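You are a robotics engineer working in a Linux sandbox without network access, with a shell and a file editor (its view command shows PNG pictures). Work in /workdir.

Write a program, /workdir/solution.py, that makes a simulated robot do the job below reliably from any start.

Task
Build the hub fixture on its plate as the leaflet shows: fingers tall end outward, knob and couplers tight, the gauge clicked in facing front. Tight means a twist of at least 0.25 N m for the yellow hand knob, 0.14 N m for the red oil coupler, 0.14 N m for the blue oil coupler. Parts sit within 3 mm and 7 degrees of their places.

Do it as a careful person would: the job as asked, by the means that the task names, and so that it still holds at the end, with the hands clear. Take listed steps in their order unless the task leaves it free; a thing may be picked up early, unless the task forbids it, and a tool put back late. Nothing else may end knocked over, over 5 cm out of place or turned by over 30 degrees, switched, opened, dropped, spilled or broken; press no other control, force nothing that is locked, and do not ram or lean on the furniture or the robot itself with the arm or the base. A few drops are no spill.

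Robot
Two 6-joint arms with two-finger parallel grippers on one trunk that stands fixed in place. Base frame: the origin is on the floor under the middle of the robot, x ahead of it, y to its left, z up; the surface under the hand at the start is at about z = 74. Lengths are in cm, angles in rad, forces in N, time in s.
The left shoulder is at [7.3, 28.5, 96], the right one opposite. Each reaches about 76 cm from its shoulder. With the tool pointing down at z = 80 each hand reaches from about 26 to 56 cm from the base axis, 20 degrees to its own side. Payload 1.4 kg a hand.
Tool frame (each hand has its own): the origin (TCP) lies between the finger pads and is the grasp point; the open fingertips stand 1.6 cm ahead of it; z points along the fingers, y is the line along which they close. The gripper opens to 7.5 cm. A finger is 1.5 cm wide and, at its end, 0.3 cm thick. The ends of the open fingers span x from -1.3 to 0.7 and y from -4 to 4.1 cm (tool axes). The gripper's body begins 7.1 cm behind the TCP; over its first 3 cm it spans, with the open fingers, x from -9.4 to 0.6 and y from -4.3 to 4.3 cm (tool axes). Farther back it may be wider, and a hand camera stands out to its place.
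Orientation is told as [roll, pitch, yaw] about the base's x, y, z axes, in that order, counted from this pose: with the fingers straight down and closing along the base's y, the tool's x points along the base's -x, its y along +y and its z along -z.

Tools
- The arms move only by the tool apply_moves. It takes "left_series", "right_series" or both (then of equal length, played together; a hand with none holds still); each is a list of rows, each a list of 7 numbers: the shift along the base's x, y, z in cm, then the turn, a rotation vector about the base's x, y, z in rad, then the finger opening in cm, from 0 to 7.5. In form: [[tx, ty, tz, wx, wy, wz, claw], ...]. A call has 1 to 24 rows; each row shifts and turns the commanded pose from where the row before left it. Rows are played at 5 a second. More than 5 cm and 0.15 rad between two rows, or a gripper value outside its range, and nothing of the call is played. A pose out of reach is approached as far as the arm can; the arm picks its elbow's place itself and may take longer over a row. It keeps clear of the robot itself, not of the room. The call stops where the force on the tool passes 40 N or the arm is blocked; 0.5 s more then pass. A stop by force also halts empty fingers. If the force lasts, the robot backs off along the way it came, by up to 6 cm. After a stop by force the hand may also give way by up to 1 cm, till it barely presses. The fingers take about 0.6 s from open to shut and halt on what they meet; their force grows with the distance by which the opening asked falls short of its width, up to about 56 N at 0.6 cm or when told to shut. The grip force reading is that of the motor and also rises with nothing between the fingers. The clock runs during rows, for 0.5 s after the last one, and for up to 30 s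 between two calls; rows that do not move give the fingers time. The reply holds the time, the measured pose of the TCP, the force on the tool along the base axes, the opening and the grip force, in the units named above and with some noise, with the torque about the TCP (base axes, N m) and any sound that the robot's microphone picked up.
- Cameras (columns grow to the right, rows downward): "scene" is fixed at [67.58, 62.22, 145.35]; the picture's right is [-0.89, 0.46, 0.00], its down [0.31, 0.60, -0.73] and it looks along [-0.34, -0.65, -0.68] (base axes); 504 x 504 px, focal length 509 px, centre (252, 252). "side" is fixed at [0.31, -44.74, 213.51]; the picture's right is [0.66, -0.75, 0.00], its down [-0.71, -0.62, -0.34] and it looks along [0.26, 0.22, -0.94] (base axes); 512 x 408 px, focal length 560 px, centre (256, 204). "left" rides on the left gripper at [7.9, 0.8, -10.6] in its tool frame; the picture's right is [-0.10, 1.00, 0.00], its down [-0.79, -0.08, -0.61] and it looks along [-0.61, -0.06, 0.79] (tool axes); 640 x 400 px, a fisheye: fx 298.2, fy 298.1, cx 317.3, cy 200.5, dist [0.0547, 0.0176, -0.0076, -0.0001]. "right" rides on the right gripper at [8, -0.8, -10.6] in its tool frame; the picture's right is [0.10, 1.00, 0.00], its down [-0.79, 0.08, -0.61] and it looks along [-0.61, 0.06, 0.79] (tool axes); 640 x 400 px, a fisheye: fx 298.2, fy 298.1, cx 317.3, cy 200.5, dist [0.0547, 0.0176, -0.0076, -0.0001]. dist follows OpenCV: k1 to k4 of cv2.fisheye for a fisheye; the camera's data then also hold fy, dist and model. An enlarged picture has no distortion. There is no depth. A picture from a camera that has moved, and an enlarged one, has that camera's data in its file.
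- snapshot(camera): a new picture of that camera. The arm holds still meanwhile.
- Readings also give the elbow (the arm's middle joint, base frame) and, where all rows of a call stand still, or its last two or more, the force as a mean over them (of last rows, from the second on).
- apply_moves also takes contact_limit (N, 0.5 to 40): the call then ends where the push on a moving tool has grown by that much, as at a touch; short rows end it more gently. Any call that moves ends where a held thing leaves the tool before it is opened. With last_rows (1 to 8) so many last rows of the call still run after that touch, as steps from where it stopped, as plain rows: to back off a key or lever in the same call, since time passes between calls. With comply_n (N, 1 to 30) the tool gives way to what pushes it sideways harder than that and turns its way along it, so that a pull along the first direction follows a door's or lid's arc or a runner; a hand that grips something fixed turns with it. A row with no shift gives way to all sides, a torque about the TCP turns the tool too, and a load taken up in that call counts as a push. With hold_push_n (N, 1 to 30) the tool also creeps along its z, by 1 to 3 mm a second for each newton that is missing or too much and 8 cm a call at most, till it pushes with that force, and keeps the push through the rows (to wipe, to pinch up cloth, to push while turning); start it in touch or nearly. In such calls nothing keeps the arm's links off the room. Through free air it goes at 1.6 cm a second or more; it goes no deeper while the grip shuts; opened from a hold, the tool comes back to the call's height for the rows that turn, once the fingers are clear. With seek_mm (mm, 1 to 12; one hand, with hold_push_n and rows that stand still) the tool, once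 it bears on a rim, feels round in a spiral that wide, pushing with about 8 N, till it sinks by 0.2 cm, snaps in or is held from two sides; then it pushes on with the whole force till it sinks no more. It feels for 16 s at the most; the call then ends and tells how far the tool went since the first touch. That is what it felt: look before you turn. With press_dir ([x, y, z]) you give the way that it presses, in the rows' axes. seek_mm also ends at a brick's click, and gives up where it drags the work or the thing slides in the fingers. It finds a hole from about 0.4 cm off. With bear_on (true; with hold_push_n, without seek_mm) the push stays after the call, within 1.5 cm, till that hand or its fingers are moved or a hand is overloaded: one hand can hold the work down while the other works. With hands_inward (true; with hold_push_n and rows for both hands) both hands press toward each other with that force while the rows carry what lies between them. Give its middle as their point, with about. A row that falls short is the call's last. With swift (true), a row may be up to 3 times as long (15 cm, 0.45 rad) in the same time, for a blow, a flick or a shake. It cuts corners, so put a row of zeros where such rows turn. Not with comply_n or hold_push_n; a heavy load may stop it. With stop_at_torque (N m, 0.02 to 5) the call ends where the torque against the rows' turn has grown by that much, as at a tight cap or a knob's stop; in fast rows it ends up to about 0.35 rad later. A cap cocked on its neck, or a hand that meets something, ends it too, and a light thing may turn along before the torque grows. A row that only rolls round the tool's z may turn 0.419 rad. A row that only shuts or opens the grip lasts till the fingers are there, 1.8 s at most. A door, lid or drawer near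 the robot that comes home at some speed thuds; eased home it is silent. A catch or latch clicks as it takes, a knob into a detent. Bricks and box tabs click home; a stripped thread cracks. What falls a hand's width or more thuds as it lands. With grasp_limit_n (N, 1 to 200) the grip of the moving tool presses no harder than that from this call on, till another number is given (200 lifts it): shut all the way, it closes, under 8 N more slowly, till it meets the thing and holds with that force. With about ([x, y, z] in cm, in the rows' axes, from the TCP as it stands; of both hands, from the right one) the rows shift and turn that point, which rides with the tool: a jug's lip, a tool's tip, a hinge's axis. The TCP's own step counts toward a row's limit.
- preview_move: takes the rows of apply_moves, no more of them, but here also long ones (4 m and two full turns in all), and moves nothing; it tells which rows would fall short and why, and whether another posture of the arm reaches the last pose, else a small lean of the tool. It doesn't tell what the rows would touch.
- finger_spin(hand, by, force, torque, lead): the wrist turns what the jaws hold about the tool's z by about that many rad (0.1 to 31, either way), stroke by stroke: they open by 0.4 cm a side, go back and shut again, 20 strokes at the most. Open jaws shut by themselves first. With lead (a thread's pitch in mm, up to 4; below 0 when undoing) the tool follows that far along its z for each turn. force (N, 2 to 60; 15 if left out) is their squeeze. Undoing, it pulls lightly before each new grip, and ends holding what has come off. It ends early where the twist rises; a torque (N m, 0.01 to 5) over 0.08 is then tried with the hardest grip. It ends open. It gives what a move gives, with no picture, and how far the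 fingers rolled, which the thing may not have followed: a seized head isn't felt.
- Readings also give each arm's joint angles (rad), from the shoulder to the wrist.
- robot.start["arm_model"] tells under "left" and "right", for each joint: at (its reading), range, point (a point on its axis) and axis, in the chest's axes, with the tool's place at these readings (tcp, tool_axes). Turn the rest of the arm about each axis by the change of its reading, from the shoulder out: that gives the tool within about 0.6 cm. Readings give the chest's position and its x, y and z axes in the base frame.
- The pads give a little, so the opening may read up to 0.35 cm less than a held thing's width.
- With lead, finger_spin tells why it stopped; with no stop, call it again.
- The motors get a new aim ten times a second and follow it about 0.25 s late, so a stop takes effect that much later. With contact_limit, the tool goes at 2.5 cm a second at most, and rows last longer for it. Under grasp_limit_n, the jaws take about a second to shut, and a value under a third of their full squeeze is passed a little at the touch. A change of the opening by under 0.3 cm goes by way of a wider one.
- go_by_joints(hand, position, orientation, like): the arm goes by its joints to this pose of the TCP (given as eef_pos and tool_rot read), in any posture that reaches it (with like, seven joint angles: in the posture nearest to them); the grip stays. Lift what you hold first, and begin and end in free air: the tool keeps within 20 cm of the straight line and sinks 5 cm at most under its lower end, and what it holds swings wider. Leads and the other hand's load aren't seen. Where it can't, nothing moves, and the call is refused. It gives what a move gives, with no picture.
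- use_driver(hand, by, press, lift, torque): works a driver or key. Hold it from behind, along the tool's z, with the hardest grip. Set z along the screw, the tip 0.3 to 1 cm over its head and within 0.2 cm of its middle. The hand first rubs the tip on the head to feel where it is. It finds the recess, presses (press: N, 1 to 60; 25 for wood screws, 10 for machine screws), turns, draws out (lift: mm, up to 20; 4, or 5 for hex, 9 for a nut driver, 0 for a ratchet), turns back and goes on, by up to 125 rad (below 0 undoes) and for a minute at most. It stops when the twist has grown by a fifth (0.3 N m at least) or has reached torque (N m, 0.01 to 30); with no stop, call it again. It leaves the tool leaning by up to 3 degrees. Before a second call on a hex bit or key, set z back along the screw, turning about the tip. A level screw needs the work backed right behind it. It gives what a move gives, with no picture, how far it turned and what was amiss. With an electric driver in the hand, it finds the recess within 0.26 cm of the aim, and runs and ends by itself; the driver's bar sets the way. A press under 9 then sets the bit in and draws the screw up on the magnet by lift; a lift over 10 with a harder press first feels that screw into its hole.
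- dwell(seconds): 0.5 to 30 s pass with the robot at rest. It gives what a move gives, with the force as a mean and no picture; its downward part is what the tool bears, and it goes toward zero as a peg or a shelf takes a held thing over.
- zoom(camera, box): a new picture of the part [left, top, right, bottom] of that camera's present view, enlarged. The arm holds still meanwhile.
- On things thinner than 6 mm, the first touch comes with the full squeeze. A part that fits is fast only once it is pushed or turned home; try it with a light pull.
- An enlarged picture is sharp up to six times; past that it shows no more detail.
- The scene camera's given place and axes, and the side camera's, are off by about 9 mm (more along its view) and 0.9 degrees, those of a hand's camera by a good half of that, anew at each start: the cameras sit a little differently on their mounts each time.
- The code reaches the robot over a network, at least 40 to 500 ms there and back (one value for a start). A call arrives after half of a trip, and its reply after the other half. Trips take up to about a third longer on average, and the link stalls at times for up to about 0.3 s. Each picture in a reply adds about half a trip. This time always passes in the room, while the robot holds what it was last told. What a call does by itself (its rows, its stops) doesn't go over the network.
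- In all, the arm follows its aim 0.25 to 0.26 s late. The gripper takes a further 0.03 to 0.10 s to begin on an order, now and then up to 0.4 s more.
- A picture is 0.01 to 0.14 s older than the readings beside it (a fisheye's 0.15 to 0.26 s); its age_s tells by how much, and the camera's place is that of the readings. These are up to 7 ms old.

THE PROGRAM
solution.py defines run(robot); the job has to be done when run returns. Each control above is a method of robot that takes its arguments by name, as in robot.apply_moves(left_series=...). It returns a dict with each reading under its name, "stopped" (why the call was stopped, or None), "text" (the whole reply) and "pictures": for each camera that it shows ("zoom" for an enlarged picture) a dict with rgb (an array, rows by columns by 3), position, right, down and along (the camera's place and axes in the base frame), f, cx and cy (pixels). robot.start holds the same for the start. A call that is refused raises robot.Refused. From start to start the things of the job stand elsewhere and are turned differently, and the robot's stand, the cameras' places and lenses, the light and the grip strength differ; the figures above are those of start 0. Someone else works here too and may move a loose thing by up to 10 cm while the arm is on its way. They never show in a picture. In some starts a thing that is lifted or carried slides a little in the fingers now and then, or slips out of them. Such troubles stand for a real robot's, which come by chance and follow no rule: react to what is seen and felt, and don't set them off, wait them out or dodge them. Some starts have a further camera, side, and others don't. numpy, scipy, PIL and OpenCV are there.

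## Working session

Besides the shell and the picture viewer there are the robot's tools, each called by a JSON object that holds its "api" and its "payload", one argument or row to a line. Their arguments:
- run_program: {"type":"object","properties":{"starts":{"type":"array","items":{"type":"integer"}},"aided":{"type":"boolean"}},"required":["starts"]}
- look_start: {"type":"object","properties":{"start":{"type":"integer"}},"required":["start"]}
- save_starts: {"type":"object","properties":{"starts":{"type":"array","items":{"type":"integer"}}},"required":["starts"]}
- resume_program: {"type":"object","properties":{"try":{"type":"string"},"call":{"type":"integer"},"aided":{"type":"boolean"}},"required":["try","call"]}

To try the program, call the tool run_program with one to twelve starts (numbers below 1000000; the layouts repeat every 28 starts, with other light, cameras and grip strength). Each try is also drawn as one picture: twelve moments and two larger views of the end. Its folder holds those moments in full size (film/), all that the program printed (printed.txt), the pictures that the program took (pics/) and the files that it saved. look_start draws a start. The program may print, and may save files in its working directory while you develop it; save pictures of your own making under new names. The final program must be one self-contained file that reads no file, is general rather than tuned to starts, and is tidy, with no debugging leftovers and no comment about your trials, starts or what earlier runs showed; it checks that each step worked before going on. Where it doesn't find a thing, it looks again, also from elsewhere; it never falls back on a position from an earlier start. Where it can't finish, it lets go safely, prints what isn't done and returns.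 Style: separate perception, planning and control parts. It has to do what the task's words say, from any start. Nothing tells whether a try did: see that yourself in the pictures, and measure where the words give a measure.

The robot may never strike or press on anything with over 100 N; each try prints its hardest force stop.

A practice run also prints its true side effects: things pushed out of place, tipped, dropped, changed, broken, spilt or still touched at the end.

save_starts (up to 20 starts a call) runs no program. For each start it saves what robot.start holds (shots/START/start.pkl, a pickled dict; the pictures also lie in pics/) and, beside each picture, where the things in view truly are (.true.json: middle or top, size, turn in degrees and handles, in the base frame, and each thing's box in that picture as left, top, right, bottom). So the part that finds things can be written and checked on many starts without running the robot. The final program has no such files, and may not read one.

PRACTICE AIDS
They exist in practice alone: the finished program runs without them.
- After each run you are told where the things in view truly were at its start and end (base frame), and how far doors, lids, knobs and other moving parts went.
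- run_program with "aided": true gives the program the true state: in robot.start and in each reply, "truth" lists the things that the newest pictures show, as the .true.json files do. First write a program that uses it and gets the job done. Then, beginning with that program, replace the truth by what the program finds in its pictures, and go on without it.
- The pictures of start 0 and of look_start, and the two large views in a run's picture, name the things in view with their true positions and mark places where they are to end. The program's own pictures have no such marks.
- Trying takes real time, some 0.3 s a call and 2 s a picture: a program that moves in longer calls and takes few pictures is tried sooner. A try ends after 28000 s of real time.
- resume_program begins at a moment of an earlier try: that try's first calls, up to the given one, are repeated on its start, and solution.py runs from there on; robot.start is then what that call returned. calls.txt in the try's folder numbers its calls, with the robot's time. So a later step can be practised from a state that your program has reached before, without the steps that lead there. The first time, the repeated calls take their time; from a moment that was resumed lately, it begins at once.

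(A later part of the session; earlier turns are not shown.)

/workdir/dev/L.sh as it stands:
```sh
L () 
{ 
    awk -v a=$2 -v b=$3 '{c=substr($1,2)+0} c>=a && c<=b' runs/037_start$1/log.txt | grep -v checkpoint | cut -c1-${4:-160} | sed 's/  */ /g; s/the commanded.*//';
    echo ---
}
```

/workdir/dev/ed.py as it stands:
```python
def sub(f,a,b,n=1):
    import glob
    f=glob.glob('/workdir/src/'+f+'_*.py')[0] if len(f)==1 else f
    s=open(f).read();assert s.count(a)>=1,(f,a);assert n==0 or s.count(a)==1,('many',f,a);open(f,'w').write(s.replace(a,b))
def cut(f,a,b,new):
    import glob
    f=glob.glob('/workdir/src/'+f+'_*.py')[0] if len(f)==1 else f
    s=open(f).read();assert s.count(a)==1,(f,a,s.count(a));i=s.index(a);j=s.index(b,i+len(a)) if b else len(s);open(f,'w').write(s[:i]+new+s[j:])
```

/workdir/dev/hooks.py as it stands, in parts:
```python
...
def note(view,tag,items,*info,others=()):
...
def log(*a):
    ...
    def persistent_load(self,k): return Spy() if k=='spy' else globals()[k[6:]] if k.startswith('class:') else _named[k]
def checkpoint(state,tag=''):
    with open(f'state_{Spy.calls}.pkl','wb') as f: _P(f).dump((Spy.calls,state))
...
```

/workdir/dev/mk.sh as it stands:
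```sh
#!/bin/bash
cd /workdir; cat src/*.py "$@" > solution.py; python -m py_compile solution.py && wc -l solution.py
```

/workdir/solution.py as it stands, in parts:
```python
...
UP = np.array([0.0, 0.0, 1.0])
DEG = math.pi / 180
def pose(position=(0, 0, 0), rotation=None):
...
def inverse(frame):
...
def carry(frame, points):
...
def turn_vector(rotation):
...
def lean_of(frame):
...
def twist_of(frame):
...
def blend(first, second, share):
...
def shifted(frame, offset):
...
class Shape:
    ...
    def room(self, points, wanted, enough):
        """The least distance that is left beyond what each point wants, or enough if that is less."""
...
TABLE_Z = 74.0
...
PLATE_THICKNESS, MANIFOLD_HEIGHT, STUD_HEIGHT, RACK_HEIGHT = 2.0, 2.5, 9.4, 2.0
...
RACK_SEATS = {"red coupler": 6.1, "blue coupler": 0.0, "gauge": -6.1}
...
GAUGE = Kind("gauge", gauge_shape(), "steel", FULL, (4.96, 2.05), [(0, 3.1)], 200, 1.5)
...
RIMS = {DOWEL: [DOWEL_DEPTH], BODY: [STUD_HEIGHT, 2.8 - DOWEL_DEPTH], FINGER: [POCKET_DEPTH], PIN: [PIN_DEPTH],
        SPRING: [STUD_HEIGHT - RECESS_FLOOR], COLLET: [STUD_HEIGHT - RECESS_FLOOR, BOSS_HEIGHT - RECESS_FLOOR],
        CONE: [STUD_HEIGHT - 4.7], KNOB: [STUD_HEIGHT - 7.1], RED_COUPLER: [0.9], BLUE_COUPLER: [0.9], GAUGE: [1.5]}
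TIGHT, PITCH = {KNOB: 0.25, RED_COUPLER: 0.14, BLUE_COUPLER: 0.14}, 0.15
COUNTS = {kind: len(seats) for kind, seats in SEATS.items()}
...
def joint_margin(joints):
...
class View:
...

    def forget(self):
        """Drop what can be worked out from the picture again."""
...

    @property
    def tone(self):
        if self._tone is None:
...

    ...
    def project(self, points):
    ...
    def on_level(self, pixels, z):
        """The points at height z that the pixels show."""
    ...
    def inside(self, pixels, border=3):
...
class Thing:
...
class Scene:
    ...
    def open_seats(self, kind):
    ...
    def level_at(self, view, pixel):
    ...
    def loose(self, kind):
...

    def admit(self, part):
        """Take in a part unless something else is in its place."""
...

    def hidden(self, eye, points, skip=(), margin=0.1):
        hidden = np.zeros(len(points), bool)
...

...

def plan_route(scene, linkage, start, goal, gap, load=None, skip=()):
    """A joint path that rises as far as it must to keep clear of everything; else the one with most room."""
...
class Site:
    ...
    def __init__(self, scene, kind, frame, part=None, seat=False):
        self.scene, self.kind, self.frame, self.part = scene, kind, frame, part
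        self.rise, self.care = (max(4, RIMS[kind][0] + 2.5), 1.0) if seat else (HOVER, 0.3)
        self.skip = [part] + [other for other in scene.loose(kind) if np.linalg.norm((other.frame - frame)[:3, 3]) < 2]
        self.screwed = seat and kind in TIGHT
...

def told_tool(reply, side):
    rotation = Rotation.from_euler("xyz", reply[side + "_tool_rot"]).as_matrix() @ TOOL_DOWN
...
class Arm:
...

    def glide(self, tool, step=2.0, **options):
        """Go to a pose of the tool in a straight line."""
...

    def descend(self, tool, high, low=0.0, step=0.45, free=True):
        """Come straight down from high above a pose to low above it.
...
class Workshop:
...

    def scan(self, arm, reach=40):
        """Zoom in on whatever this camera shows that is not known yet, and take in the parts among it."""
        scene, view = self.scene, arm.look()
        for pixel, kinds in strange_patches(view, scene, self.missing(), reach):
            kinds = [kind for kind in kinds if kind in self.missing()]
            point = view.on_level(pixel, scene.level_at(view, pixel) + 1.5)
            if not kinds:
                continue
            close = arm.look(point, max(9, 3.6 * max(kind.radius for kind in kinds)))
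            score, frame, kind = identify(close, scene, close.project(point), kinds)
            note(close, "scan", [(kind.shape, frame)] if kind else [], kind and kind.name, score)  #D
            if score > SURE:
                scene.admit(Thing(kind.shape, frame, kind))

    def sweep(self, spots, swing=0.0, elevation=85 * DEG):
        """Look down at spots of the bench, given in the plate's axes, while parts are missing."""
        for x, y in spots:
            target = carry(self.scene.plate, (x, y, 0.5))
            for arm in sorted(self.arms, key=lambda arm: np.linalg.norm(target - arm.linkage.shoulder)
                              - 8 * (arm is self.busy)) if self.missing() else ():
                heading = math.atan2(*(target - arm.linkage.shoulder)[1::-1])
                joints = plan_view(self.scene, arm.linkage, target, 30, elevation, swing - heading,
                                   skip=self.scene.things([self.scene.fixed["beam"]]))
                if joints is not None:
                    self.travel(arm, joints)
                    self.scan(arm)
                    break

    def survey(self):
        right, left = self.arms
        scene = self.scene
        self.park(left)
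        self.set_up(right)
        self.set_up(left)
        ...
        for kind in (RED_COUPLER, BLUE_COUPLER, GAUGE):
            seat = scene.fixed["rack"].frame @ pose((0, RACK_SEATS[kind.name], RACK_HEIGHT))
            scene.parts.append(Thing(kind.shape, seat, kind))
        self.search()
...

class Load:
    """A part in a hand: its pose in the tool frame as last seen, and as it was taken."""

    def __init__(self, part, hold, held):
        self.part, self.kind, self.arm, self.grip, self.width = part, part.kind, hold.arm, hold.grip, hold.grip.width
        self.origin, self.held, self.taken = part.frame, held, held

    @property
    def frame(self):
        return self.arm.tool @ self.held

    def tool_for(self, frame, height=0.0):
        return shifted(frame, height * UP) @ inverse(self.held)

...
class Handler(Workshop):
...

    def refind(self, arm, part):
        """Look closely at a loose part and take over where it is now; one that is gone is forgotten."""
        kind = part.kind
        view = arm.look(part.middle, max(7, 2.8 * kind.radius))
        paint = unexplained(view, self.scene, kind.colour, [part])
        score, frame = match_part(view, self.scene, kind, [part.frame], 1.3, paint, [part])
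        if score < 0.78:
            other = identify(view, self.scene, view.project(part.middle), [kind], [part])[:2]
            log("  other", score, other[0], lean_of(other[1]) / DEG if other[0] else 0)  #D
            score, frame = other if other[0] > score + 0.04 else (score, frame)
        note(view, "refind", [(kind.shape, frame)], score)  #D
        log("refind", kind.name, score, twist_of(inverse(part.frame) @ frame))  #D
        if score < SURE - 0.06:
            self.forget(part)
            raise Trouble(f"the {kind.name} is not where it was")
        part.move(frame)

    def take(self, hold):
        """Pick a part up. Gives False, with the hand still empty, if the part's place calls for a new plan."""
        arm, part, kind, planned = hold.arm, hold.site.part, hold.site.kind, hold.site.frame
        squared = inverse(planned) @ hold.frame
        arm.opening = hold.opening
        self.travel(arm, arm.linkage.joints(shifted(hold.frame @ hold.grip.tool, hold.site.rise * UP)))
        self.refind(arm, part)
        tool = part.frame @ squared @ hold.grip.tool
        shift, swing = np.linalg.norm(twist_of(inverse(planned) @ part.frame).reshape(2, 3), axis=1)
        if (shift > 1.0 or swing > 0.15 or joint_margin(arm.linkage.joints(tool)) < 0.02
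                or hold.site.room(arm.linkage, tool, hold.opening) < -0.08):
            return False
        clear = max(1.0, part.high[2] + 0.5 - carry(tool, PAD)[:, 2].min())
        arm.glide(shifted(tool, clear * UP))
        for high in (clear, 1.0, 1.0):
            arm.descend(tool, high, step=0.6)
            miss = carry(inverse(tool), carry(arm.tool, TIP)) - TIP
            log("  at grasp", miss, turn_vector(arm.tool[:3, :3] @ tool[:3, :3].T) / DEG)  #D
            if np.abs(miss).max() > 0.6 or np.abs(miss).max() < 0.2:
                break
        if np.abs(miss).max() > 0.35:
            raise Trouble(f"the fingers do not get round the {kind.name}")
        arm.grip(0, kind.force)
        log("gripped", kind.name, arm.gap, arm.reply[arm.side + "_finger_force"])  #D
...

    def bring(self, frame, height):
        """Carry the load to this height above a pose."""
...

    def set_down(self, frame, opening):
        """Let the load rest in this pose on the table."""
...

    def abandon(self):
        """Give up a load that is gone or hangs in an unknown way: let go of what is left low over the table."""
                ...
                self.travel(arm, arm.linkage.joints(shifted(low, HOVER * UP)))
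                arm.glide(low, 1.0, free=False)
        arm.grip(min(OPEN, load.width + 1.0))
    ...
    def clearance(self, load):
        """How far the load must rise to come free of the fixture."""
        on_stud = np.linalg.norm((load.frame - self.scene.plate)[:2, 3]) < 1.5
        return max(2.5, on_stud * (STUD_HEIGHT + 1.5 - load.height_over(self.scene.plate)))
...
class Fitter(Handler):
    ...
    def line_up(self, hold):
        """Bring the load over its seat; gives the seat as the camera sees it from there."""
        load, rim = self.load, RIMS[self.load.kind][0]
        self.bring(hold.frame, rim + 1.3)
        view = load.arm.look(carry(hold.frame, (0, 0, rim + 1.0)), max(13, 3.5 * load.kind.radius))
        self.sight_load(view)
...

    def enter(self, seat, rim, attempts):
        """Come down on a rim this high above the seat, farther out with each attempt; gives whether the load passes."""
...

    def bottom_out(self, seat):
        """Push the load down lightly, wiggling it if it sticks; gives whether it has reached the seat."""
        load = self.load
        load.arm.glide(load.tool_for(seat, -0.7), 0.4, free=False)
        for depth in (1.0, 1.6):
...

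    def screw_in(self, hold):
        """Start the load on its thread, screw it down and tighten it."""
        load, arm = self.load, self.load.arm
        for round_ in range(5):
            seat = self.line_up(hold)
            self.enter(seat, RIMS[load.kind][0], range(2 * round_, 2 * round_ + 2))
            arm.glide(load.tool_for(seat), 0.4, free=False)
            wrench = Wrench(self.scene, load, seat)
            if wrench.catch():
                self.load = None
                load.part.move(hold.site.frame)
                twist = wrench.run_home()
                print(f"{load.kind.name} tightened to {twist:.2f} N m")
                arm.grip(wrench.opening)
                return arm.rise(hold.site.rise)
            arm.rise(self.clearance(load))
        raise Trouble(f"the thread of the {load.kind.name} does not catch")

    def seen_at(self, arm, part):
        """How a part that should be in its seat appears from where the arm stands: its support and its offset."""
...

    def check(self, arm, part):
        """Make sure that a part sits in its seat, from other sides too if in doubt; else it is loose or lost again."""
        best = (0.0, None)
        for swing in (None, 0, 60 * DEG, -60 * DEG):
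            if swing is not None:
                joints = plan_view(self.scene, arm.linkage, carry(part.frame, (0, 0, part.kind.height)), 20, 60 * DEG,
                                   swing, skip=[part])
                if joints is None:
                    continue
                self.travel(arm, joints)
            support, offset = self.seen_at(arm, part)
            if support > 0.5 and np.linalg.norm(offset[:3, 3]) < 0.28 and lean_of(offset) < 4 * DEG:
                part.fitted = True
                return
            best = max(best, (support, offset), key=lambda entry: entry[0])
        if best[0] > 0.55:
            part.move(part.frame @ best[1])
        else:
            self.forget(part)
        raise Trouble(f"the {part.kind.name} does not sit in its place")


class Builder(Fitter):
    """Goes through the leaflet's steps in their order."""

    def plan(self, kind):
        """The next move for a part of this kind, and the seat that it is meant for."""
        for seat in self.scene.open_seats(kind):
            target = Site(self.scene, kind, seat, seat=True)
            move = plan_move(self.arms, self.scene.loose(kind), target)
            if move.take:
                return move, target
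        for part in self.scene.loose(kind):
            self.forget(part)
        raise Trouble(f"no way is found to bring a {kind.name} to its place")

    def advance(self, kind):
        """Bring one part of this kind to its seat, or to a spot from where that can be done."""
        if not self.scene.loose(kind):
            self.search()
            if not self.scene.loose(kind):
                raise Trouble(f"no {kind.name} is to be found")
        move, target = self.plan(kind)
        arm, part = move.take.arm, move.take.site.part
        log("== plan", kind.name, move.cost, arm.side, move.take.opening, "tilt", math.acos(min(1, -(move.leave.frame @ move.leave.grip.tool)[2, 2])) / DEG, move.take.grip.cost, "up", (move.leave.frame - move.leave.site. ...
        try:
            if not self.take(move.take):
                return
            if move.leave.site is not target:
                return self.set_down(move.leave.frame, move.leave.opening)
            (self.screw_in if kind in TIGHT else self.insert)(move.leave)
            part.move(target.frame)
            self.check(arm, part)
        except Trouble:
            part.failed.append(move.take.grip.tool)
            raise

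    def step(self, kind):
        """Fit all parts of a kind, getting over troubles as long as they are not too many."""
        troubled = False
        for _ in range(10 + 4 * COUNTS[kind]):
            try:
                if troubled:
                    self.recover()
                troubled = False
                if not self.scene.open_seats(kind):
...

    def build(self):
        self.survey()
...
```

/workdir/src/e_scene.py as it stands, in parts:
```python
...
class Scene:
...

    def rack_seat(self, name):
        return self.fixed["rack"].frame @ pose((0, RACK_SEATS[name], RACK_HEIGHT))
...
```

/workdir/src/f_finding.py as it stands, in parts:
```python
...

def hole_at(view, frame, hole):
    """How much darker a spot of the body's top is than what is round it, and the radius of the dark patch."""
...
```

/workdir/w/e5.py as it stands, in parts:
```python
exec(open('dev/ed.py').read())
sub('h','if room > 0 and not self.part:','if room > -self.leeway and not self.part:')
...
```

```bash
cd /workdir; source dev/L.sh; L 54 541 556; L 54 602 680; L 35 610 625; L 35 667 700
```

```text
[541] base 0.57 1383 [ 0.083 0.07 -0.02 -0.001 -0.002 -0. ]
[541] seated knob 0.86 168 [-0.017 0.014 0.137 -0.003 -0.005 -0.206]
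[541] == plan red coupler 0.09 right 4.30 tilt 0.00 0.00 up 0.00 roll 0.00 direct [ 37.757 -40.359 76. ] 0.00
[543] other 0.6731249 0.606729 0.09
[543] refind red coupler 0.6731249 [-0.222 0.15 0.015 0.001 0.003 -0. ]
[545] at grasp [-0.016 0.103 0.004] [0.127 0.055 0.017]
[546] gripped red coupler 2.42 57.10
[548] held 0.61 148 [-0.039 0.022 0.042] [ 0.065 -0.204 0. ] 2.42
[551] held 0.69 148 [ 0.006 -0.001 0.027] [-0.007 -1.545 -0. ] 2.42
[551] base 0.71 571 [ 0.051 0.145 -0.123 -0.008 0.003 0.003]
[552] dab 0.90 [0. 0.] [-0.018 -0.01 -0.286] [-0.031 0.311 0.173] [0.3, -0.7, 3.1]
[553] stir 0.90 [0. 0.] [ 0.005 0.033 -0.242] [ 0.072 -0.08 0.168] [1.2, -0.9, 0.7]
[554] dab 0.90 [-0. 0.] [-0.021 -0.013 -0.284] [-0.141 0.091 0.118] [0.3, -0.9, 3.5]
[555] stir 0.90 [-0. 0.] [-0.017 0.03 -0.233] [-0.035 -0.023 0.171] [-0.5, 0.0, -0.4]
[556] span 67.50 -82.50
---
[602] missing []
[602] == plan blue coupler 0.29 right 4.30 tilt 8.00 0.00 up 0.00 roll 0.00 direct [ 37.141 -46.018 76.902] 0.06
[604] other 0.5064721 0.50862753 0.04
[604] refind blue coupler 0.5064721 [-0.101 -0.27 -0.029 -0. 0.001 0. ]
[606] at grasp [0.08 0.016 0.167] [-0.029 0.114 0.14 ]
[607] gripped blue coupler 2.35 57.10
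[609] held 0.53 146 [-0.001 -0.049 -0.466] [-0.195 1.509 0.076] 2.35
[612] held 0.59 147 [ 0.013 0.003 -0.04 ] [-0.065 0.607 0.03 ] 2.35
[612] base 0.61 496 [ 0.021 0.177 0.04 -0.005 0.005 0.002]
[613] dab 0.90 [0. 0.] [ 0.11 -0.158 0.26 ] [-0.112 -0.299 0.189] [1.6, -0.9, 7.4]
[614] stir 0.90 [0. 0.] [ 0.137 -0.121 0.317] [-0.434 -0.866 0.012] [-1.4, 0.4, 0.8]
[615] dab 0.90 [-0. 0.] [-0.005 0.002 0.237] [ 0.156 -0.013 0.294] [0.3, -1.3, 5.7]
[616] stir 0.90 [-0. 0.] [0.134 0.016 0.296] [-0.221 -0.809 0.051] [-0.2, -0.3, 1.8]
[617] span 67.50 -82.50
[620] catch 1.14 1.20 [2.0, -0.7, -1.1]
[625] held 0.59 149 [-0.014 -0.002 -0.194] [ 0.012 0.448 -0.006] 2.35
[625] base 0.63 507 [ 0.043 0.157 0.061 -0.006 0.006 0.001]
[626] dab 0.90 [ 0.006 -0.07 ] [ 0.165 -0.165 0.234] [-0.195 -0.341 0.139] [4.5, -0.4, 8.2]
[627] stir 0.90 [ 0.006 -0.07 ] [ 0.175 -0.096 0.319] [-0.199 -0.739 0.021] [-1.5, -0.5, 1.6]
[628] dab 0.90 [0.06 0.079] [0.147 0.055 0.234] [-0.197 -0.397 0.251] [1.9, -0.6, 7.1]
[629] stir 0.90 [0.06 0.079] [0.163 0.091 0.29 ] [ 0.011 -0.91 0.057] [-0.3, -0.1, 1.3]
[630] span 67.50 -82.50
[633] catch 1.13 0.73 [0.1, -0.8, -1.7]
[638] held 0.55 150 [ 0.01 0.001 -0.025] [ 0.033 0.254 -0.016] 2.35
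[638] base 0.63 509 [ 0.038 0.164 0.046 -0.006 0.006 0.001]
[639] dab 0.90 [-0.119 -0.021] [-0.084 -0.133 0.217] [ 0.241 -0.3 0.091] [1.3, 0.0, 6.3]
[640] stir 0.90 [-0.119 -0.021] [ 0.001 -0.093 0.26 ] [-0.235 -0.58 -0.17 ] [0.6, -0.5, 2.2]
[641] dab 0.90 [ 0.118 -0.075] [ 0.225 -0.113 0.236] [ 0.028 -0.414 0.051] [2.6, -1.2, 6.3]
[642] stir 0.90 [ 0.118 -0.075] [ 0.245 -0.083 0.281] [-0.243 -0.813 0.114] [0.8, 0.2, 2.5]
[643] span 67.50 -82.50
[646] catch 1.12 1.08 [-0.6, -0.4, -3.2]
[651] held 0.55 150 [ 0.014 0. -0.028] [ 0.023 0.272 -0.011] 2.35
[651] base 0.70 514 [ 0.05 0.157 0.019 -0.004 0.008 0.002]
[652] dab 0.90 [-0.041 0.151] [-0.101 0.041 0.229] [-0.105 -0.195 -0.169] [3.9, -1.2, 8.0]
[653] stir 0.90 [-0.041 0.151] [-0.056 0.104 0.292] [-0.004 -0.481 -0.151] [0.4, -0.7, 2.0]
[654] dab 0.90 [-0.079 -0.152] [ 0.05 -0.113 0.261] [ 0.047 -0.37 -0.025] [2.1, 0.3, 6.7]
[655] stir 0.90 [-0.079 -0.152] [ 0.065 -0.12 0.309] [-0.123 -1.055 0. ] [-3.3, -0.7, 0.9]
[656] span 67.50 -82.50
[659] catch 1.13 0.83 [0.0, 0.3, -2.0]
[664] held 0.57 150 [ 0.009 0.003 -0.022] [ 0.037 0.26 -0.018] 2.35
[664] base 0.60 501 [ 0.01 0.165 0.043 -0.005 0.005 0.002]
[665] dab 0.90 [0.174 0.064] [0.346 0.042 0.264] [ 0.038 -0.423 0.246] [1.3, 0.0, 5.6]
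[666] stir 0.90 [0.174 0.064] [0.345 0.032 0.311] [-0.442 -0.989 -0.017] [-2.6, -0.5, -0.6]
[667] dab 0.90 [-0.183 0.075] [-0.365 -0.036 -0.169] [-0.216 -0.013 -0.028] [0.6, -0.8, 2.6]
[668] stir 0.90 [-0.183 0.075] [-0.314 -0.013 -0.109] [-0.109 -0.014 -0.066] [-1.1, -0.7, 0.2]
[669] span 67.50 -82.50
[672] catch 0.73 0.13 [-3.4, 1.3, -10.2]
[677] stroke -81.53 0.67 [-0.048 -0.158 0.626] 0.05 2.37
---
[610] base 0.67 1642 [-0.166 -0.192 -0.067 -0.008 0.002 -0.005]
[610] seated knob 0.78 166 [ 0.01 -0.017 0.13 -0.004 -0.004 -0.245]
[610] == plan red coupler 0.11 right 4.30 tilt 0.00 0.00 up 0.00 roll 0.00 direct [ 32.223 -20.364 76. ] 0.00
[613] other 0.6721087 0.58732295 0.01
[613] refind red coupler 0.6721087 [-0.282 0.108 -0.002 -0.001 0.003 0. ]
[615] at grasp [0.223 0.054 0.021] [-0.406 0.022 -0.136]
[616] at grasp [-0.033 0.078 0.073] [ 0.047 -0.154 0.038]
[617] gripped red coupler 2.39 54.20
[619] held 0.56 150 [-0.042 0.006 0.025] [-0.103 -1.703 0.001] 2.39
[622] held 0.67 150 [-0.018 0.009 -0.012] [-0.112 -1.397 0.001] 2.39
[622] base 0.76 660 [-0.056 0.093 -0.144 -0.008 -0.002 0.003]
[623] dab 0.90 [0. 0.] [ 0.001 -0.046 -0.301] [ 0.228 -0.062 0.033] [0.7, -1.0, 4.1]
[624] stir 0.90 [0. 0.] [ 0.037 -0.047 -0.231] [ 0.114 -0.175 0.035] [2.7, 0.2, 2.8]
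[625] dab 0.90 [-0. 0.] [-0.001 -0.08 -0.29 ] [-0.167 -0.059 -0.075] [0.0, -0.3, 4.0]
---
[667] base 0.89 234 [-0.063 0.034 0.02 -0.003 0.001 0.004]
[667] seated red coupler 0.69 223 [-0.015 0.01 0.11 -0.003 0.007 0. ]
[667] == plan blue coupler 0.15 right 4.30 tilt 0.00 0.00 up 0.00 roll 0.00 direct [ 32.19 -26.464 76. ] 0.00
[669] other 0.53408617 0.5002095 0.08
[669] refind blue coupler 0.53408617 [-0.129 -0.099 0.012 -0.001 0.002 -0. ]
[671] at grasp [0.061 0.08 0.1 ] [-0.008 0.101 0.142]
[672] gripped blue coupler 2.40 54.20
[674] held 0.58 150 [-0.051 0. -0.006] [-0.026 -0.781 -0. ] 2.40
[677] held 0.68 149 [-0.017 -0.003 -0.017] [-0.059 -1.276 -0.001] 2.40
[677] base 0.63 825 [ 0.025 0.139 -0.032 -0.011 0.003 0.005]
[678] dab 0.90 [0. 0.] [-0.051 -0. -0.373] [ 0.165 0.136 -0.054] [0.8, -0.3, 4.5]
[679] stir 0.90 [0. 0.] [-0.035 -0.079 -0.303] [0.168 0.249 0.004] [-4.4, -2.2, -0.4]
[680] dab 0.90 [-0. 0.] [ 0.25 -0.034 0.006] [ 0.052 -0.376 -0.109] [4.3, 0.8, 8.9]
[681] stir 0.90 [-0. 0.] [ 0.28 -0.011 0.096] [-0.23 -0.827 0.008] [0.9, -0.4, 0.5]
[682] span 75.00 -75.00
[685] catch 0.90 0.88 [-0.7, 0.1, -2.7]
[690] held 0.62 149 [-0.002 0.003 0.035] [-0.019 -2.413 0. ] 2.40
[690] base 0.60 828 [-0.011 0.169 -0.041 -0.01 0.003 0.004]
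[691] dab 0.90 [ 0.006 -0.07 ] [-0.006 -0.044 -0.322] [ 0.002 -0.203 -0.001] [2.0, -0.8, 3.9]
[692] stir 0.90 [ 0.006 -0.07 ] [ 0.009 -0.018 -0.222] [ 0.115 -0.374 0.166] [2.7, 0.0, -0.3]
[693] dab 0.90 [0.06 0.079] [-0.037 -0.05 -0.312] [ 0.116 -0.203 0.166] [0.6, -0.3, 3.0]
[694] stir 0.90 [0.06 0.079] [-0.008 0.012 -0.242] [0.23 0.079 0.276] [5.2, 0.7, 0.3]
[695] span 75.00 -75.00
[698] catch 0.59 0.13 [-3.9, 0.0, -10.7]
---
```

```bash
cd /workdir; cat > w/e6.py <<'EOF'
exec(open('dev/ed.py').read())
sub('h','''        self.rise, self.care = (max(4, RIMS[kind][0] + 2.5), 1.0) if seat else (HOVER, 0.3)
''','''        self.rise, self.care = (max(4, RIMS[kind][0] + 2.5), 1.0) if seat else (max(HOVER, scene.spitted(frame)), 0.3)
''')
sub('e','''    def rack_seat(self''','''    def spitted(self, frame):
        """How far a part in this pose must rise to come well off the stud; zero if it is not on it."""
        x, y, z = carry(inverse(self.plate), frame[:3, 3])
        return STUD_HEIGHT + 1.5 - z if math.hypot(x, y) < 1.5 else 0.0

    def rack_seat(self''')
cut('i','    def glide','    def descend','''    def glide(self, *tools, step=2.0, **options):
        """Go through poses of the tool in straight lines."""
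        path = []
        for start, end in zip((self.tool, *tools), tools):
            shift, swing = np.linalg.norm(twist_of(inverse(start) @ end).reshape(2, 3), axis=1)
            count = max(1, math.ceil(max(shift / step, swing / 0.1)))
            path += [self.linkage.joints(blend(start, end, (index + 1) / count)) for index in range(count)]
        self.follow(path, **options)

''')
cut('k','    def scan','    def sweep','''    def scan(self, arm, reach=40):
        """Zoom in on whatever this camera shows that is not known yet, and take in the parts among it."""
        scene, view, fallen = self.scene, arm.look(), []
        for pixel, kinds in strange_patches(view, scene, self.missing(), reach):
            kinds = [kind for kind in kinds if kind in self.missing()]
            point = view.on_level(pixel, scene.level_at(view, pixel) + 1.5)
            if not kinds:
                continue
            close = arm.look(point, max(9, 3.6 * max(kind.radius for kind in kinds)))
            match = identify(close, scene, close.project(point), kinds)
            note(close, "scan", [(match.kind.shape, match.frame)] if match.kind else [], match.kind and match.kind.name, match.score)  #D
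            if match.score > SURE and stands(match.frame):
                scene.admit(Thing(match.kind.shape, match.frame, match.kind))
            elif match.score > SURE - 0.06:
                fallen.append(match)
        for match in sorted(fallen, key=by_score, reverse=True):
            if match.kind in self.missing() and scene.has_place_for(match.kind, match.frame):
                self.inspect(arm, match)

    def inspect(self, arm, match):
        """Take in what seems to be a fallen part if a look from close above bears it out."""
        scene, kind = self.scene, match.kind
        point = carry(match.frame, kind.middle)
        joints = plan_view(scene, arm.linkage, point, 22, 75 * DEG, 0.0, skip=[scene.fixed["plate"]])
        if joints is not None:
            self.travel(arm, joints)
            view = arm.look(point, max(12, 3.6 * kind.radius))
            match = identify(view, scene, view.project(point), [kind])
            note(view, "inspect", [(kind.shape, match.frame)], kind.name, match.score, match.support)  #D
        if match.score > SURE:
            scene.admit(Thing(kind.shape, match.frame, kind))

''')
cut('e','    def admit','    def hidden','''    def has_place_for(self, kind, frame):
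        core = carry(frame, kind.balance + 0.6 * (kind.skin - kind.balance))
        return self.room(core, np.zeros(len(core))) > 0

    def admit(self, part):
        """Take in a part unless something else is in its place."""
        if self.has_place_for(part.kind, part.frame):
            self.parts.append(part)

''')
sub('k','''            seat = scene.fixed["rack"].frame @ pose((0, RACK_SEATS[kind.name], RACK_HEIGHT))
            scene.parts.append(Thing(kind.shape, seat, kind))''','''            scene.parts.append(Thing(kind.shape, scene.rack_seat(kind.name), kind))''')
cut('l','class Load:','    @property\n    def frame','''class Load:
    """A part in a hand: its pose in the tool frame as last seen, and as it was taken."""

    def __init__(self, part, hold, held):
        self.part, self.kind, self.arm, self.planned = part, part.kind, hold.arm, hold.grip
        self.width, self.held, self.taken = part.kind.widths[hold.grip.across], held, held
        self.bias = np.zeros(3)

    @property
    def grip(self):
        return self.planned._replace(tool=inverse(self.held))

''')
cut('l','    def refind','    def bring','''    def refind(self, arm, part):
        """Look closely at a loose part and take over where it and its neighbours are now; one that is gone is forgotten."""
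        scene, kind = self.scene, part.kind
        view = arm.look(part.middle, max(13, 2.8 * kind.radius))
        match = rematch(view, scene, part)
        if match.score < 0.78:
            other = identify(view, scene, view.project(part.middle), [kind], [part])
            log("  other", match.score, other.score, lean_of(other.frame) / DEG if other.kind else 0)  #D
            alike = other.kind and other.frame[2, :3] @ part.frame[2, :3] > 0.95
            match = other if other.score > match.score + (0.02 if alike else 0.08) else match
        note(view, "refind", [(kind.shape, match.frame)], match.score, match.support)  #D
        if match.score < SURE - 0.06 and match.support < 0.6:
            self.forget(part)
            raise Trouble(f"the {kind.name} is not where it was")
        log("refind", kind.name, match.score, twist_of(inverse(part.frame) @ match.frame))  #D
        part.move(match.frame)
        for other in scene.parts:
            if (other is not part and not other.fitted and view.inside(view.project(other.middle), 20)
                    and np.linalg.norm(other.middle - part.middle) < 4 + kind.radius):
                match = rematch(view, scene, other)
                log("  neighbour", other.kind.name, match.score, match.kind and (match.frame - other.frame)[:3, 3])  #D
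                other.move(match.frame if match.score > SURE + 0.1 else other.frame)

    def take(self, hold):
        """Pick a part up. Gives False, with the hand still empty, if the part's place calls for a new plan."""
        arm, site = hold.arm, hold.site
        part, kind, squared = site.part, site.kind, inverse(site.frame) @ hold.frame
        arm.opening = hold.opening
        self.travel(arm, arm.linkage.joints(shifted(hold.frame @ hold.grip.tool, site.away)))
        self.refind(arm, part)
        tool = part.frame @ squared @ hold.grip.tool
        shift, swing = np.linalg.norm(twist_of(inverse(site.frame) @ part.frame).reshape(2, 3), axis=1)
        if (shift > 1.0 or swing > 0.15 or joint_margin(arm.linkage.joints(tool)) < 0.02
                or site.room(arm.linkage, tool, hold.opening) < -site.leeway - 0.05):
            return False
        self.reach_round(arm, part, tool)
        arm.grip(0, kind.force)
        log("gripped", kind.name, arm.gap, arm.reply[arm.side + "_finger_force"])  #D
        held = inverse(arm.tool) @ part.frame @ squared
        held[1, 3] = inverse(hold.grip.tool)[1, 3]
        load = Load(part, hold, held)
        if not load.gripped:
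            arm.grip(hold.opening, kind.force)
            part.blocked.append(tool)
            raise Trouble(f"the {kind.name} is not between the pads")
        self.load, arm.point, arm.lift = load, carry(held, kind.middle), kind.weight
        arm.glide(shifted(arm.tool, 1.5 * UP), shifted(arm.tool, site.away), step=1.5)
        self.sight_load()
        return True

    @staticmethod
    def reach_round(arm, part, tool):
        """Lower the open fingers round a part."""
        clear = max(1.0, part.high[2] + 0.5 - carry(tool, PAD)[:, 2].min())
        arm.glide(shifted(tool, clear * UP))
        for high in (clear, 1.0, 1.0):
            arm.descend(tool, high, step=0.6)
            miss = np.abs(carry(inverse(tool), carry(arm.tool, TIP)) - TIP).max()
            log("  at grasp", carry(inverse(tool), carry(arm.tool, TIP)) - TIP, turn_vector(arm.tool[:3, :3] @ tool[:3, :3].T) / DEG)  #D
            if miss > 0.6 or miss < 0.2:
                break
        if miss > 0.35:
            part.blocked.append(tool)
            raise Trouble(f"the fingers do not get round the {part.kind.name}")

    def sight_load(self, view=None):
        """See how the load sits in the hand."""
        load = self.load
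        view = view or load.arm.look(carry(load.frame, load.kind.middle), max(8, 2.8 * load.kind.radius))
        tool = view.linkage.tool(view.joints)
        fit = fit_held(view, load.kind, load.taken, self.scene.screens(view, carry(tool, TIP), [load.part]))
        note(view, "held", [(load.kind.shape, fit.frame)], fit.support, fit.count)  #D
        log("held", fit.support, fit.count, (fit.frame - tool @ load.taken)[:3, 3], turn_vector((inverse(tool) @ fit.frame)[:3, :3] @ load.taken[:3, :3].T) / DEG, load.arm.gap)  #D
        in_sight = fit.count >= 25
        if in_sight and fit.support > 0.45:
            load.held = inverse(tool) @ fit.frame
            if np.linalg.norm((load.held - load.taken)[:3, 3]) > 0.15:
                load.taken = load.held
        load.part.move(tool @ load.held)
        if not load.gripped or in_sight and fit.support < 0.3:
            raise Trouble(f"the {load.kind.name} is not in the hand as it should be")

''')
cut('l','    def set_down','    def abandon','''    def set_down(self, hold):
        """Let the load settle on the table from this pose."""
        load, frame = self.load, hold.frame
        self.bring(frame, 1.5)
        self.sight_load()
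        load.arm.descend(load.tool_for(frame), 1.5, -0.5, free=False)
        log("set down", (load.frame - frame)[:3, 3], load.arm.reply[load.arm.side + "_ft_force"])  #D
        self.release(hold.opening, HOVER)
        load.part.move(load.kind.settled(load.part.frame, TABLE_Z))

    def put_aside(self):
        """Put the load on a free spot of the table, as upright as can be."""
        load, best = self.load, None
        for site in landings(self.scene, load.part, load.arm, load.grip.across):
            best = site.hold(load.arm, load.grip, best.cost if best else np.inf) or best
        if not best:
            raise Trouble(f"there is no place to put the {load.kind.name} down")
        self.set_down(best)

''')
sub('l','arm.glide(low, 1.0, free=False)','arm.glide(low, step=1.0, free=False)')
cut('l','''        on_stud = np.linalg''',None,'''        return max(2.5, self.scene.spitted(load.frame))


''')
sub('f','''def hole_at''','''def rematch(view, scene, part):
    """Match a known part near where it was."""
    return match_part(view, scene, part.kind, [part.frame], 1.3, unexplained(view, scene, part.kind.colour, [part]), [part])


def hole_at''')
# ---- fitting
sub('m','''        load, rim = self.load, RIMS[self.load.kind][0]
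        self.bring''','''        load, rim = self.load, RIMS[self.load.kind][0]
        load.bias = np.zeros(3)
        self.bring''')
cut('m','    def enter','    def bottom_out','''    def enter(self, seat, rim, attempts, depth=0.42):
        """Come down on a rim this high above the seat, farther out with each attempt; gives whether the load passes."""
        load, arm = self.load, self.load.arm
        if load.height_over(seat) > rim + 2:
            arm.glide(load.tool_for(seat, rim + 0.7), step=0.8, free=False)
        for attempt in attempts:
            angle, radius = 2.4 * attempt, 0.07 * math.sqrt(max(0, attempt - 1))
            aim = np.array([radius * math.cos(angle), radius * math.sin(angle), 0])
            arm.descend(load.tool_for(shifted(seat, aim + load.bias)), rim + 0.7, rim - 0.8, free=False)
            miss = (load.frame - seat)[:3, 3]
            log("  dab", rim, aim[:2], miss - rim * UP, twist_of(inverse(seat) @ load.frame)[3:] / DEG, arm.reply[arm.side + "_ft_force"])  #D
            if miss[2] > rim + 0.6:
                return False
            if miss[2] > rim - depth:
                load.bias -= 0.6 * (miss - aim) * (1, 1, 0)
                self.stir(shifted(seat, aim + load.bias), rim - 0.8, 0.25, 2.5 * DEG * (load.kind.period > 1))
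                log("  stir", rim, aim[:2], (load.frame - seat)[:3, 3] - rim * UP, twist_of(inverse(seat) @ load.frame)[3:] / DEG, arm.reply[arm.side + "_ft_force"])  #D
            if load.height_over(seat) < rim - depth:
                return True
        return False

''')
sub('m','load.arm.glide(load.tool_for(seat, -0.7), 0.4, free=False)','load.arm.glide(load.tool_for(seat, -0.7), step=0.4, free=False)')
cut('m','    def screw_in','    def seen_at','''    def screw_in(self, hold):
        """Start the load on its thread, screw it down and tighten it."""
        load, arm = self.load, self.load.arm
        for round_ in range(4):
            seat = self.line_up(hold)
            for attempt in range(3 * round_, 3 * round_ + 3):
                self.enter(seat, RIMS[load.kind][0], [attempt], 0.26)
                arm.glide(load.tool_for(seat), step=0.4, free=False)
                wrench = Wrench(self.scene, load, seat)
                if wrench.catch():
                    self.load = None
                    load.part.move(hold.site.frame)
                    print(f"{load.kind.name} tightened to {wrench.run_home():.2f} N m")
                    arm.grip(wrench.opening)
                    return arm.rise(hold.site.rise)
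            arm.rise(self.clearance(load))
        raise Trouble(f"the thread of the {load.kind.name} does not catch")

''')
cut('m','    def check',None,'''    def check(self, arm, part):
        """Make sure that a part sits in its seat, from other sides too if in doubt; else it is loose or lost again."""
        scene, kind, best = self.scene, part.kind, (0.0, None)
        fast = kind in TIGHT or kind is GAUGE
        for swing in (None, 0, 60 * DEG, -60 * DEG):
            if swing is not None:
                joints = plan_view(scene, arm.linkage, carry(part.frame, (0, 0, kind.height)), 20, 55 * DEG, swing,
                                   skip=[part, scene.fixed["plate"]])
                if joints is None:
                    continue
                self.travel(arm, joints)
            support, offset = self.seen_at(arm, part)
            if support > 0.5 and np.linalg.norm(offset[:3, 3]) < 0.28 + 0.1 * fast and lean_of(offset) < 4 * DEG:
                part.fitted = True
                return
            best = max(best, (support, offset), key=lambda entry: entry[0])
        if fast:
            part.fitted = True
            return print(f"the {kind.name} holds, but the pictures do not show it fully home")
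        if best[0] > 0.55:
            part.move(part.frame @ best[1])
        else:
            self.forget(part)
        raise Trouble(f"the {kind.name} does not sit in its place")


''')
cut('n','    def plan','    def build','''    def plan(self, kind):
        """The next move for a part of this kind, and the seat that it is meant for."""
        for leeway, seat in itertools.product((0.03, 0.3), self.scene.open_seats(kind)):
            target = Site(self.scene, kind, seat, seat=True, leeway=min(leeway, 0.15))
            move = plan_move(self.arms, self.scene.loose(kind), target, leeway)
            if move.take:
                return move, target
        for part in self.scene.loose(kind):
            self.forget(part)
        raise Hopeless(f"no way is found to bring a {kind.name} to its place")

    def advance(self, kind):
        """Bring one part of this kind to its seat, or to a spot from where that can be done."""
        if not self.scene.loose(kind):
            self.search()
            if not self.scene.loose(kind):
                raise Hopeless(f"no {kind.name} is to be found")
        move, target = self.plan(kind)
        arm, part = move.take.arm, move.take.site.part
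        log("== plan", kind.name, move.cost, arm.side, move.take.opening, "tilt", math.acos(min(1, -(move.leave.frame @ move.leave.grip.tool)[2, 2])) / DEG, move.take.grip.cost, "up", (move.leave.frame - move.leave.site.frame)[2, 3], "roll", lean_of(move.leave.frame) / DEG, "direct" if move.leave.site is target else "relay", part.frame[:3, 3], lean_of(part.frame) / DEG)  #D
        try:
            if not self.take(move.take):
                return
            leave = move.leave
            if np.linalg.norm((self.load.grip.tool - leave.grip.tool)[:3], axis=0).max() > 0.3:
                leave.site.skip.append(part)
                leave = leave.site.hold(arm, self.load.grip) or leave
                log("  new leave", leave.cost, leave is move.leave)  #D
            if leave.site is not target:
                return self.set_down(leave)
            (self.screw_in if kind in TIGHT else self.insert)(leave)
            part.move(target.frame)
            self.check(arm, part)
        except Trouble:
            part.failed.append(move.take.grip.tool)
            raise

    def step(self, kind):
        """Fit all parts of a kind, getting over troubles as long as there is hope."""
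        troubled, hope = False, 3
        for _ in range(14 + 4 * COUNTS[kind]):
            try:
                if troubled:
                    self.recover()
                troubled = False
                if not self.scene.open_seats(kind) or not hope:
                    break
                checkpoint(self)  #D
                self.advance(kind)
            except Trouble as trouble:
                print(f"{kind.name}: {trouble}")
                log("!!", trouble)  #D
                troubled, hope = True, hope - isinstance(trouble, Hopeless)
        if self.scene.open_seats(kind):
            raise Trouble(f"giving up on the {kind.name}")

''')
sub('i','''def told_tool''','''class Hopeless(Trouble):
    """A step for which no way is known at all."""


def told_tool''')
EOF
python w/e6.py; grep -n "glide(" src/*.py; dev/mk.sh dev/hooks.py; python -m pyflakes solution.py 2>/dev/null | head
```

```text
src/i_arm.py:100:    def glide(self, *tools, step=2.0, **options):
src/l_handling.py:85:        arm.glide(shifted(arm.tool, 1.5 * UP), shifted(arm.tool, site.away), step=1.5)
src/l_handling.py:93:        arm.glide(shifted(tool, clear * UP))
src/l_handling.py:174:                arm.glide(low, step=1.0, free=False)
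src/m_screwing.py:132:            arm.glide(load.tool_for(seat, rim + 0.7), step=0.8, free=False)
src/m_screwing.py:152:        load.arm.glide(load.tool_for(seat, -0.7), step=0.4, free=False)
src/m_screwing.py:164:            arm.glide(load.tool_for(seat), free=False)
src/m_screwing.py:169:            arm.glide(load.tool_for(seat), free=False)
src/m_screwing.py:192:                arm.glide(load.tool_for(seat), step=0.4, free=False)
2433 solution.py
```

```bash
cd /workdir; grep -n "\.origin\|grip\.width\|grip.tool).max" src/*.py; cd w; python - <<'EOF'
import pickle
L=pickle.load(open('layouts.pkl','rb'));print(type(L),L[16])
EOF
```

```text
src/e_scene.py:17:        return (0.8 * sum(np.abs(failed - grip.tool).max() < 0.3 for failed in self.failed)
<class 'dict'> [{'name': 'steel dowel', 'centre': [33.8, -34.1, 75.4], 'size': [1.2, 1.2, 2.8], 'yaw': 151.0, 'tilt': 0, 'foot_top_z': [74.0, 76.8], 'box': [-21, 132, -7, 146]}, {'name': 'brass stop pin', 'centre': [36.8, -15.3, 74.7], 'size': [1.4, 1.4, 3.7], 'yaw': -90.0, 'tilt': 90, 'foot_top_z': [73.7, 75.7], 'box': [43, 128, 61, 153]}, {'name': 'steel dowel', 'centre': [64.1, -29.1, 75.4], 'size': [1.2, 1.2, 2.8], 'yaw': -138.0, 'tilt': 0, 'foot_top_z': [74.0, 76.8], 'box': [60, 249, 72, 262]}, {'name': 'brass stop pin', 'centre': [25.4, -13.2, 75.8], 'size': [1.4, 1.4, 3.7], 'yaw': -62.0, 'tilt': 0, 'foot_top_z': [74.0, 77.6], 'box': [18, 68, 41, 86]}, {'name': 'grey fixture body', 'centre': [56.5, 4.7, 75.6], 'size': [13.6, 13.6, 3.2], 'yaw': 127.0, 'tilt': 0, 'foot_top_z': [74.0, 77.2], 'box': [143, 198, 196, 246]}, {'name': 'rest finger', 'centre': [40.4, -39.2, 75.7], 'size': [3.1, 1.2, 3.4], 'yaw': -23.0, 'tilt': 0, 'foot_top_z': [74.0, 77.4], 'box': [-19, 160, -8, 182]}, {'name': 'rest finger', 'centre': [41.4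, -43.0, 75.7], 'size': [3.1, 1.2, 3.4], 'yaw': 23.0, 'tilt': 0, 'foot_top_z': [74.0, 77.4], 'box': [-23, 165, -14, 186]}, {'name': 'rest finger', 'centre': [40.5, -49.1, 75.7], 'size': [3.1, 1.2, 3.4], 'yaw': -17.0, 'tilt': 0, 'foot_top_z': [74.0, 77.4], 'box': [-38, 164, -23, 185]}, {'name': 'rest finger', 'centre': [44.6, -57.6, 75.7], 'size': [3.1, 1.2, 3.4], 'yaw': 14.0, 'tilt': 0, 'foot_top_z': [74.0, 77.4], 'box': [-42, 182, -29, 200]}, {'name': 'rest finger', 'centre': [53.9, -41.4, 75.7], 'size': [3.1, 1.2, 3.4], 'yaw': 20.0, 'tilt': 0, 'foot_top_z': [74.0, 77.4], 'box': [8, 221, 14, 232]}, {'name': 'rest finger', 'centre': [56.8, -47.5, 75.7], 'size': [3.1, 1.2, 3.4], 'yaw': 24.0, 'tilt': 0, 'foot_top_z': [74.0, 77.4], 'box': [1, 221, 14, 240]}, {'name': 'rest finger', 'centre': [62.9, -41.7, 75.7], 'size': [3.1, 1.2, 3.4], 'yaw': -14.0, 'tilt': 0, 'foot_top_z': [74.0, 77.4], 'box': [25, 239, 39, 260]}, {'name': 'rest finger', 'centre': [61.8, -48.3, 75.7], 'size': [3.1, 1.2, 3.4], 'yaw': 7.0, 'tilt': 0, 'foot_top_z': [74.0, 77.4], 'box': [9, 236, 23, 255]}, {'name': 'red spring', 'centre': [38.1, -25.6, 75.1], 'size': [1.7, 1.7, 2.2], 'yaw': 56.0, 'tilt': 0, 'foot_top_z': [74.0, 76.2], 'box': [11, 146, 26, 161]}, {'name': 'slotted collet', 'centre': [31.7, -6.6, 75.7], 'size': [4.6, 4.6, 3.4], 'yaw': -76.0, 'tilt': 0, 'foot_top_z': [74.0, 77.4], 'box': [50, 88, 89, 128]}, {'name': 'black spreader cone', 'centre': [31.9, 0.7, 75.2], 'size': [3.8, 3.8, 2.4], 'yaw': 60.0, 'tilt': 0, 'foot_top_z': [74.0, 76.4], 'box': [94, 84, 123, 116]}]
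```

```bash
cd /workdir/w; cat > dry.py <<'EOF'
exec(open('/workdir/dev/lib.py').read())
pl=pickle.load(open('/workdir/w/plates2.pkl','rb'));LAY=pickle.load(open('/workdir/w/layouts.pkl','rb'))
log=lambda *a:None
class A:
    def __init__(s,side): s.side=side;s.linkage=Linkage(side,np.eye(4))
NAMES={'steel dowel':DOWEL,'brass stop pin':PIN,'grey fixture body':BODY,'rest finger':FINGER,'red spring':SPRING,'slotted collet':COLLET,'black spreader cone':CONE}
def builder(s):
    b=Builder.__new__(Builder);b.arms=[A('right'),A('left')];sc=b.scene=Scene();sc.set_plate(upright(pl[s][0],pl[s][1],76));sc.fixed['leaflet']=Thing(LEAFLET,sc.plate@pose((19,0,-2)))
    for t in LAY[s]:
        k=NAMES[t['name']];f=upright(*t['centre'][:2],74,t['yaw']*DEG*(k.period>0 or t['tilt']>45))@k.tipped(0,90 if t['tilt']>45 else 0);sc.parts.append(Thing(k.shape,f,k))
    for k in (RED_COUPLER,BLUE_COUPLER,GAUGE): sc.parts.append(Thing(k.shape,sc.rack_seat(k.name),k))
    return b
def tilt(h):
    t=h.frame@h.grip.tool;return round(math.acos(min(1,-t[2,2]))/DEG*(1 if t[2,0]>=0 else -1))
def play(b,k,n=30):
    out=[]
    for _ in range(n):
        if not b.scene.open_seats(k) or not b.scene.loose(k): break
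        t=time.time()
        try: m,tg=b.plan(k)
        except Trouble: out.append(f'{k.name[:3]}:NOWAY');break
        p=m.take.site.part;l=m.leave
        out.append(f"{k.name[:3]}{m.take.arm.side[0].upper()}{tilt(m.take)}/{tilt(l)}"+('x' if m.take.grip.across else '')+(f'g{m.take.grip.cost:.1f}' if m.take.grip.cost else '')+(f'~{lean_of(l.frame)/DEG:.0f}' if lean_of(l.frame)>.01 else '')+('_' if not stands(p.frame) else '')+('>' if l.site is not tg else '')+('!' if m.take.site.leeway>.1 else '')+f'({m.cost:.1f}'+(f',{time.time()-t:.0f}s' if time.time()-t>6 else '')+')')
        if l.site is tg: p.move(tg.frame);p.fitted=True
        else: p.move(k.settled(l.frame,74))
        if l.site is tg and n<30: break
    return out
if __name__=='__main__':
  for s in map(int,sys.argv[1].split(',')):
    b=builder(s);out=[]
    for k in list(SEATS)[:7]: out+=play(b,k)
    print(s,np.round(pl[s][:2]),' '.join(out),flush=True)
EOF
(timeout 560 python dry.py 6,22,1,17,0,16,25 > d1.txt 2>&1 &); timeout 560 python dry.py 9,13,19,21,7,3 > d2.txt 2>&1; cat d1.txt d2.txt
```

```text
6 [ 37. -10.] dowR0/0(0.6) dowR28/28(1.9,11s) bodR-16/-16(0.4,6s) finR0/0(0.1) finR0/0(0.1,7s) finR0/0(0.3,6s) finR0/0(0.2) finR10/10(0.8,7s) finR0/0(0.4,8s) finR-8/-8>(1.5,18s) finR-24/-24(1.0) finR0/0>(1.3,10s) finL-24/-24(0.9,8s) pinR-16/-16(1.1,7s) pinR0/0(1.6,9s) sprR0/0(0.0) colR-29/-29(0.6) conR-8/-8(0.9)
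22 [ 43. -21.] dowR0/0(0.5) dowR-16/-16(0.9) bodR0/0(0.1) finR0/0(0.1) finR0/0(0.1) finR0/0(0.3) finR0/0(0.4) finR-8/-8(0.6) finR0/0(1.4) finR-16/-16>(2.0,7s) finR-24/-24(1.1) finR-24/-24>(1.7,8s) finR-24/-24(1.0) pinR-16/-16(1.1,6s) pinR0/0(1.6,6s) sprR0/0(0.1) colR0/0(0.0) conR-16/-16(1.0)
1 [ 44. -16.] dowR0/0(0.6) dowR-8/-8(0.7) bodR-24/-24(1.0) finR0/0(0.1) finR0/0(0.2) finR0/0(0.3) finR0/0(0.3,6s) finR-8/-8(0.7,6s) finR0/0(1.1) finR-38/-38>(3.3,26s) finR-24/-24(1.1) finR-32/-32g0.3>(6.4,26s) finR-24/-24(1.1,6s) pinR-16/-16(1.1,7s) pinR-16/-16(1.3,9s) sprR0/0(0.0) colR-24/-24(0.5) conR0/0(0.8)
17 [ 43. -15.] dowR0/0(0.5) dowR-16/-16(0.9,8s) bodR-24/-24(0.8,7s) finR0/0(0.1) finR0/0(0.1) finR0/0(0.3) finR0/0(0.3,6s) finR0/0(0.5,6s) finR-8/-8(0.7) finR-8/-8>(1.7,11s) finR-24/-24(1.0) finR0/0>(2.6,24s) finR-24/-24(1.0,7s) pinL-35/-35(1.3,7s) pinR-24/-24(1.4,9s) sprR0/0(0.0) colR-16/-16(0.4) conR0/0(0.7)
9 [58. -9.] dowR-29/-29(1.1) dowR-29/-29(1.1) bodL-38/-38>(3.0) bodR-38/-38(1.1) finR-35/-35g0.3(3.2) finR-35/-35g0.3(3.3) finR-29/-31~12(4.8) finR-24/-27~12(5.2) finR-16/-16>(3.5,14s) finR28/28(2.9) finR-32/-32>(3.0,8s) finL-35/-35(1.5) finR-35/-35>(2.0) finR-24/-24(1.1) finR-46/-46>(3.5) finR-24/-24(1.1) pinL-55/-55g0.6(4.8) pinR-24/-24(1.8) sprR-32/-32(0.9) colL-24/-24>(0.9) colR-32/-32(0.7) conR-32/-32(1.4)
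13 [57.  8.] dowR-42/-42(1.8) dowL-16/-16(1.0) bodL-32/-32(1.0) finR0/0>(3.1,8s) finL-35/-35g0.3(2.8) finR-16/-16>(5.9,15s) finL-29/-31~12(4.6) finR0/0>(3.1,10s) finL-35/-35g0.3(2.8) finR-16/-16>(2.4,13s) finL28/28(2.1) finR-16/-16>(5.2,12s) finL-29/-31~12(4.7) finR-29/-29>(1.5,6s) finL-24/-24(1.0) finR-35/-35>(2.6,8s) finR-32/-32(1.3) finR-42/-42>(3.4,6s) finL-24/-24(1.0) pinL-42/-42(2.1) pin:NOWAY sprL-32/-32(0.6) colL-32/-32(0.7) conL-32/-32(1.3)
19 [58. -2.] dowR-32/-32(1.2) dowL-29/-29(1.1) bodL-38/-38(1.5) finR-38/-40g0.3~12(6.4) finR-38/-40g0.3~12(6.8) finR-29/-32~15(6.5) finR-46/-46>(4.5,23s) finL34/34(3.6) finR-8/-8g0.3>(4.2,18s) finR34/34(2.9) finR-38/-38>(2.2,16s) finL-24/-24(1.4) finR0/0>(1.4,13s) finR-24/-24(1.0) finR-50/-50>(3.9,7s) finR-24/-24(1.2) pinL-46/-46(2.9) pinL-32/-32(1.3,6s) sprL-50/-50(2.6) colR-35/-35(0.9) conR-35/-35(1.6)
21 [58.  9.] dowL-38/-38(1.9) dowR-50/-50g1.2!(9.2,8s) bodL-35/-35(1.3) finL-35/-35g0.7(4.0) finR0/0>(5.3,19s) finL-29/-31~12(4.9) finR-8/-8>(3.9,8s) finL-35/-35g0.3(3.5) finR-8/-8>(3.4,7s) finL28/28(3.2) finR-29/-29>(5.6,9s) finL-29/-31~12(5.3) finR-32/-32>(1.6,19s) finL-24/-24(1.0) finR-29/-29>(2.3,10s) finR-35/-35(1.4) finR-29/-29>(1.6,6s) finL-24/-24(1.0) pinL-42/-42(2.5) pinL-24/-24(1.1) spr:NOWAY colL-32/-32(0.7) conL-32/-32(1.4)
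```

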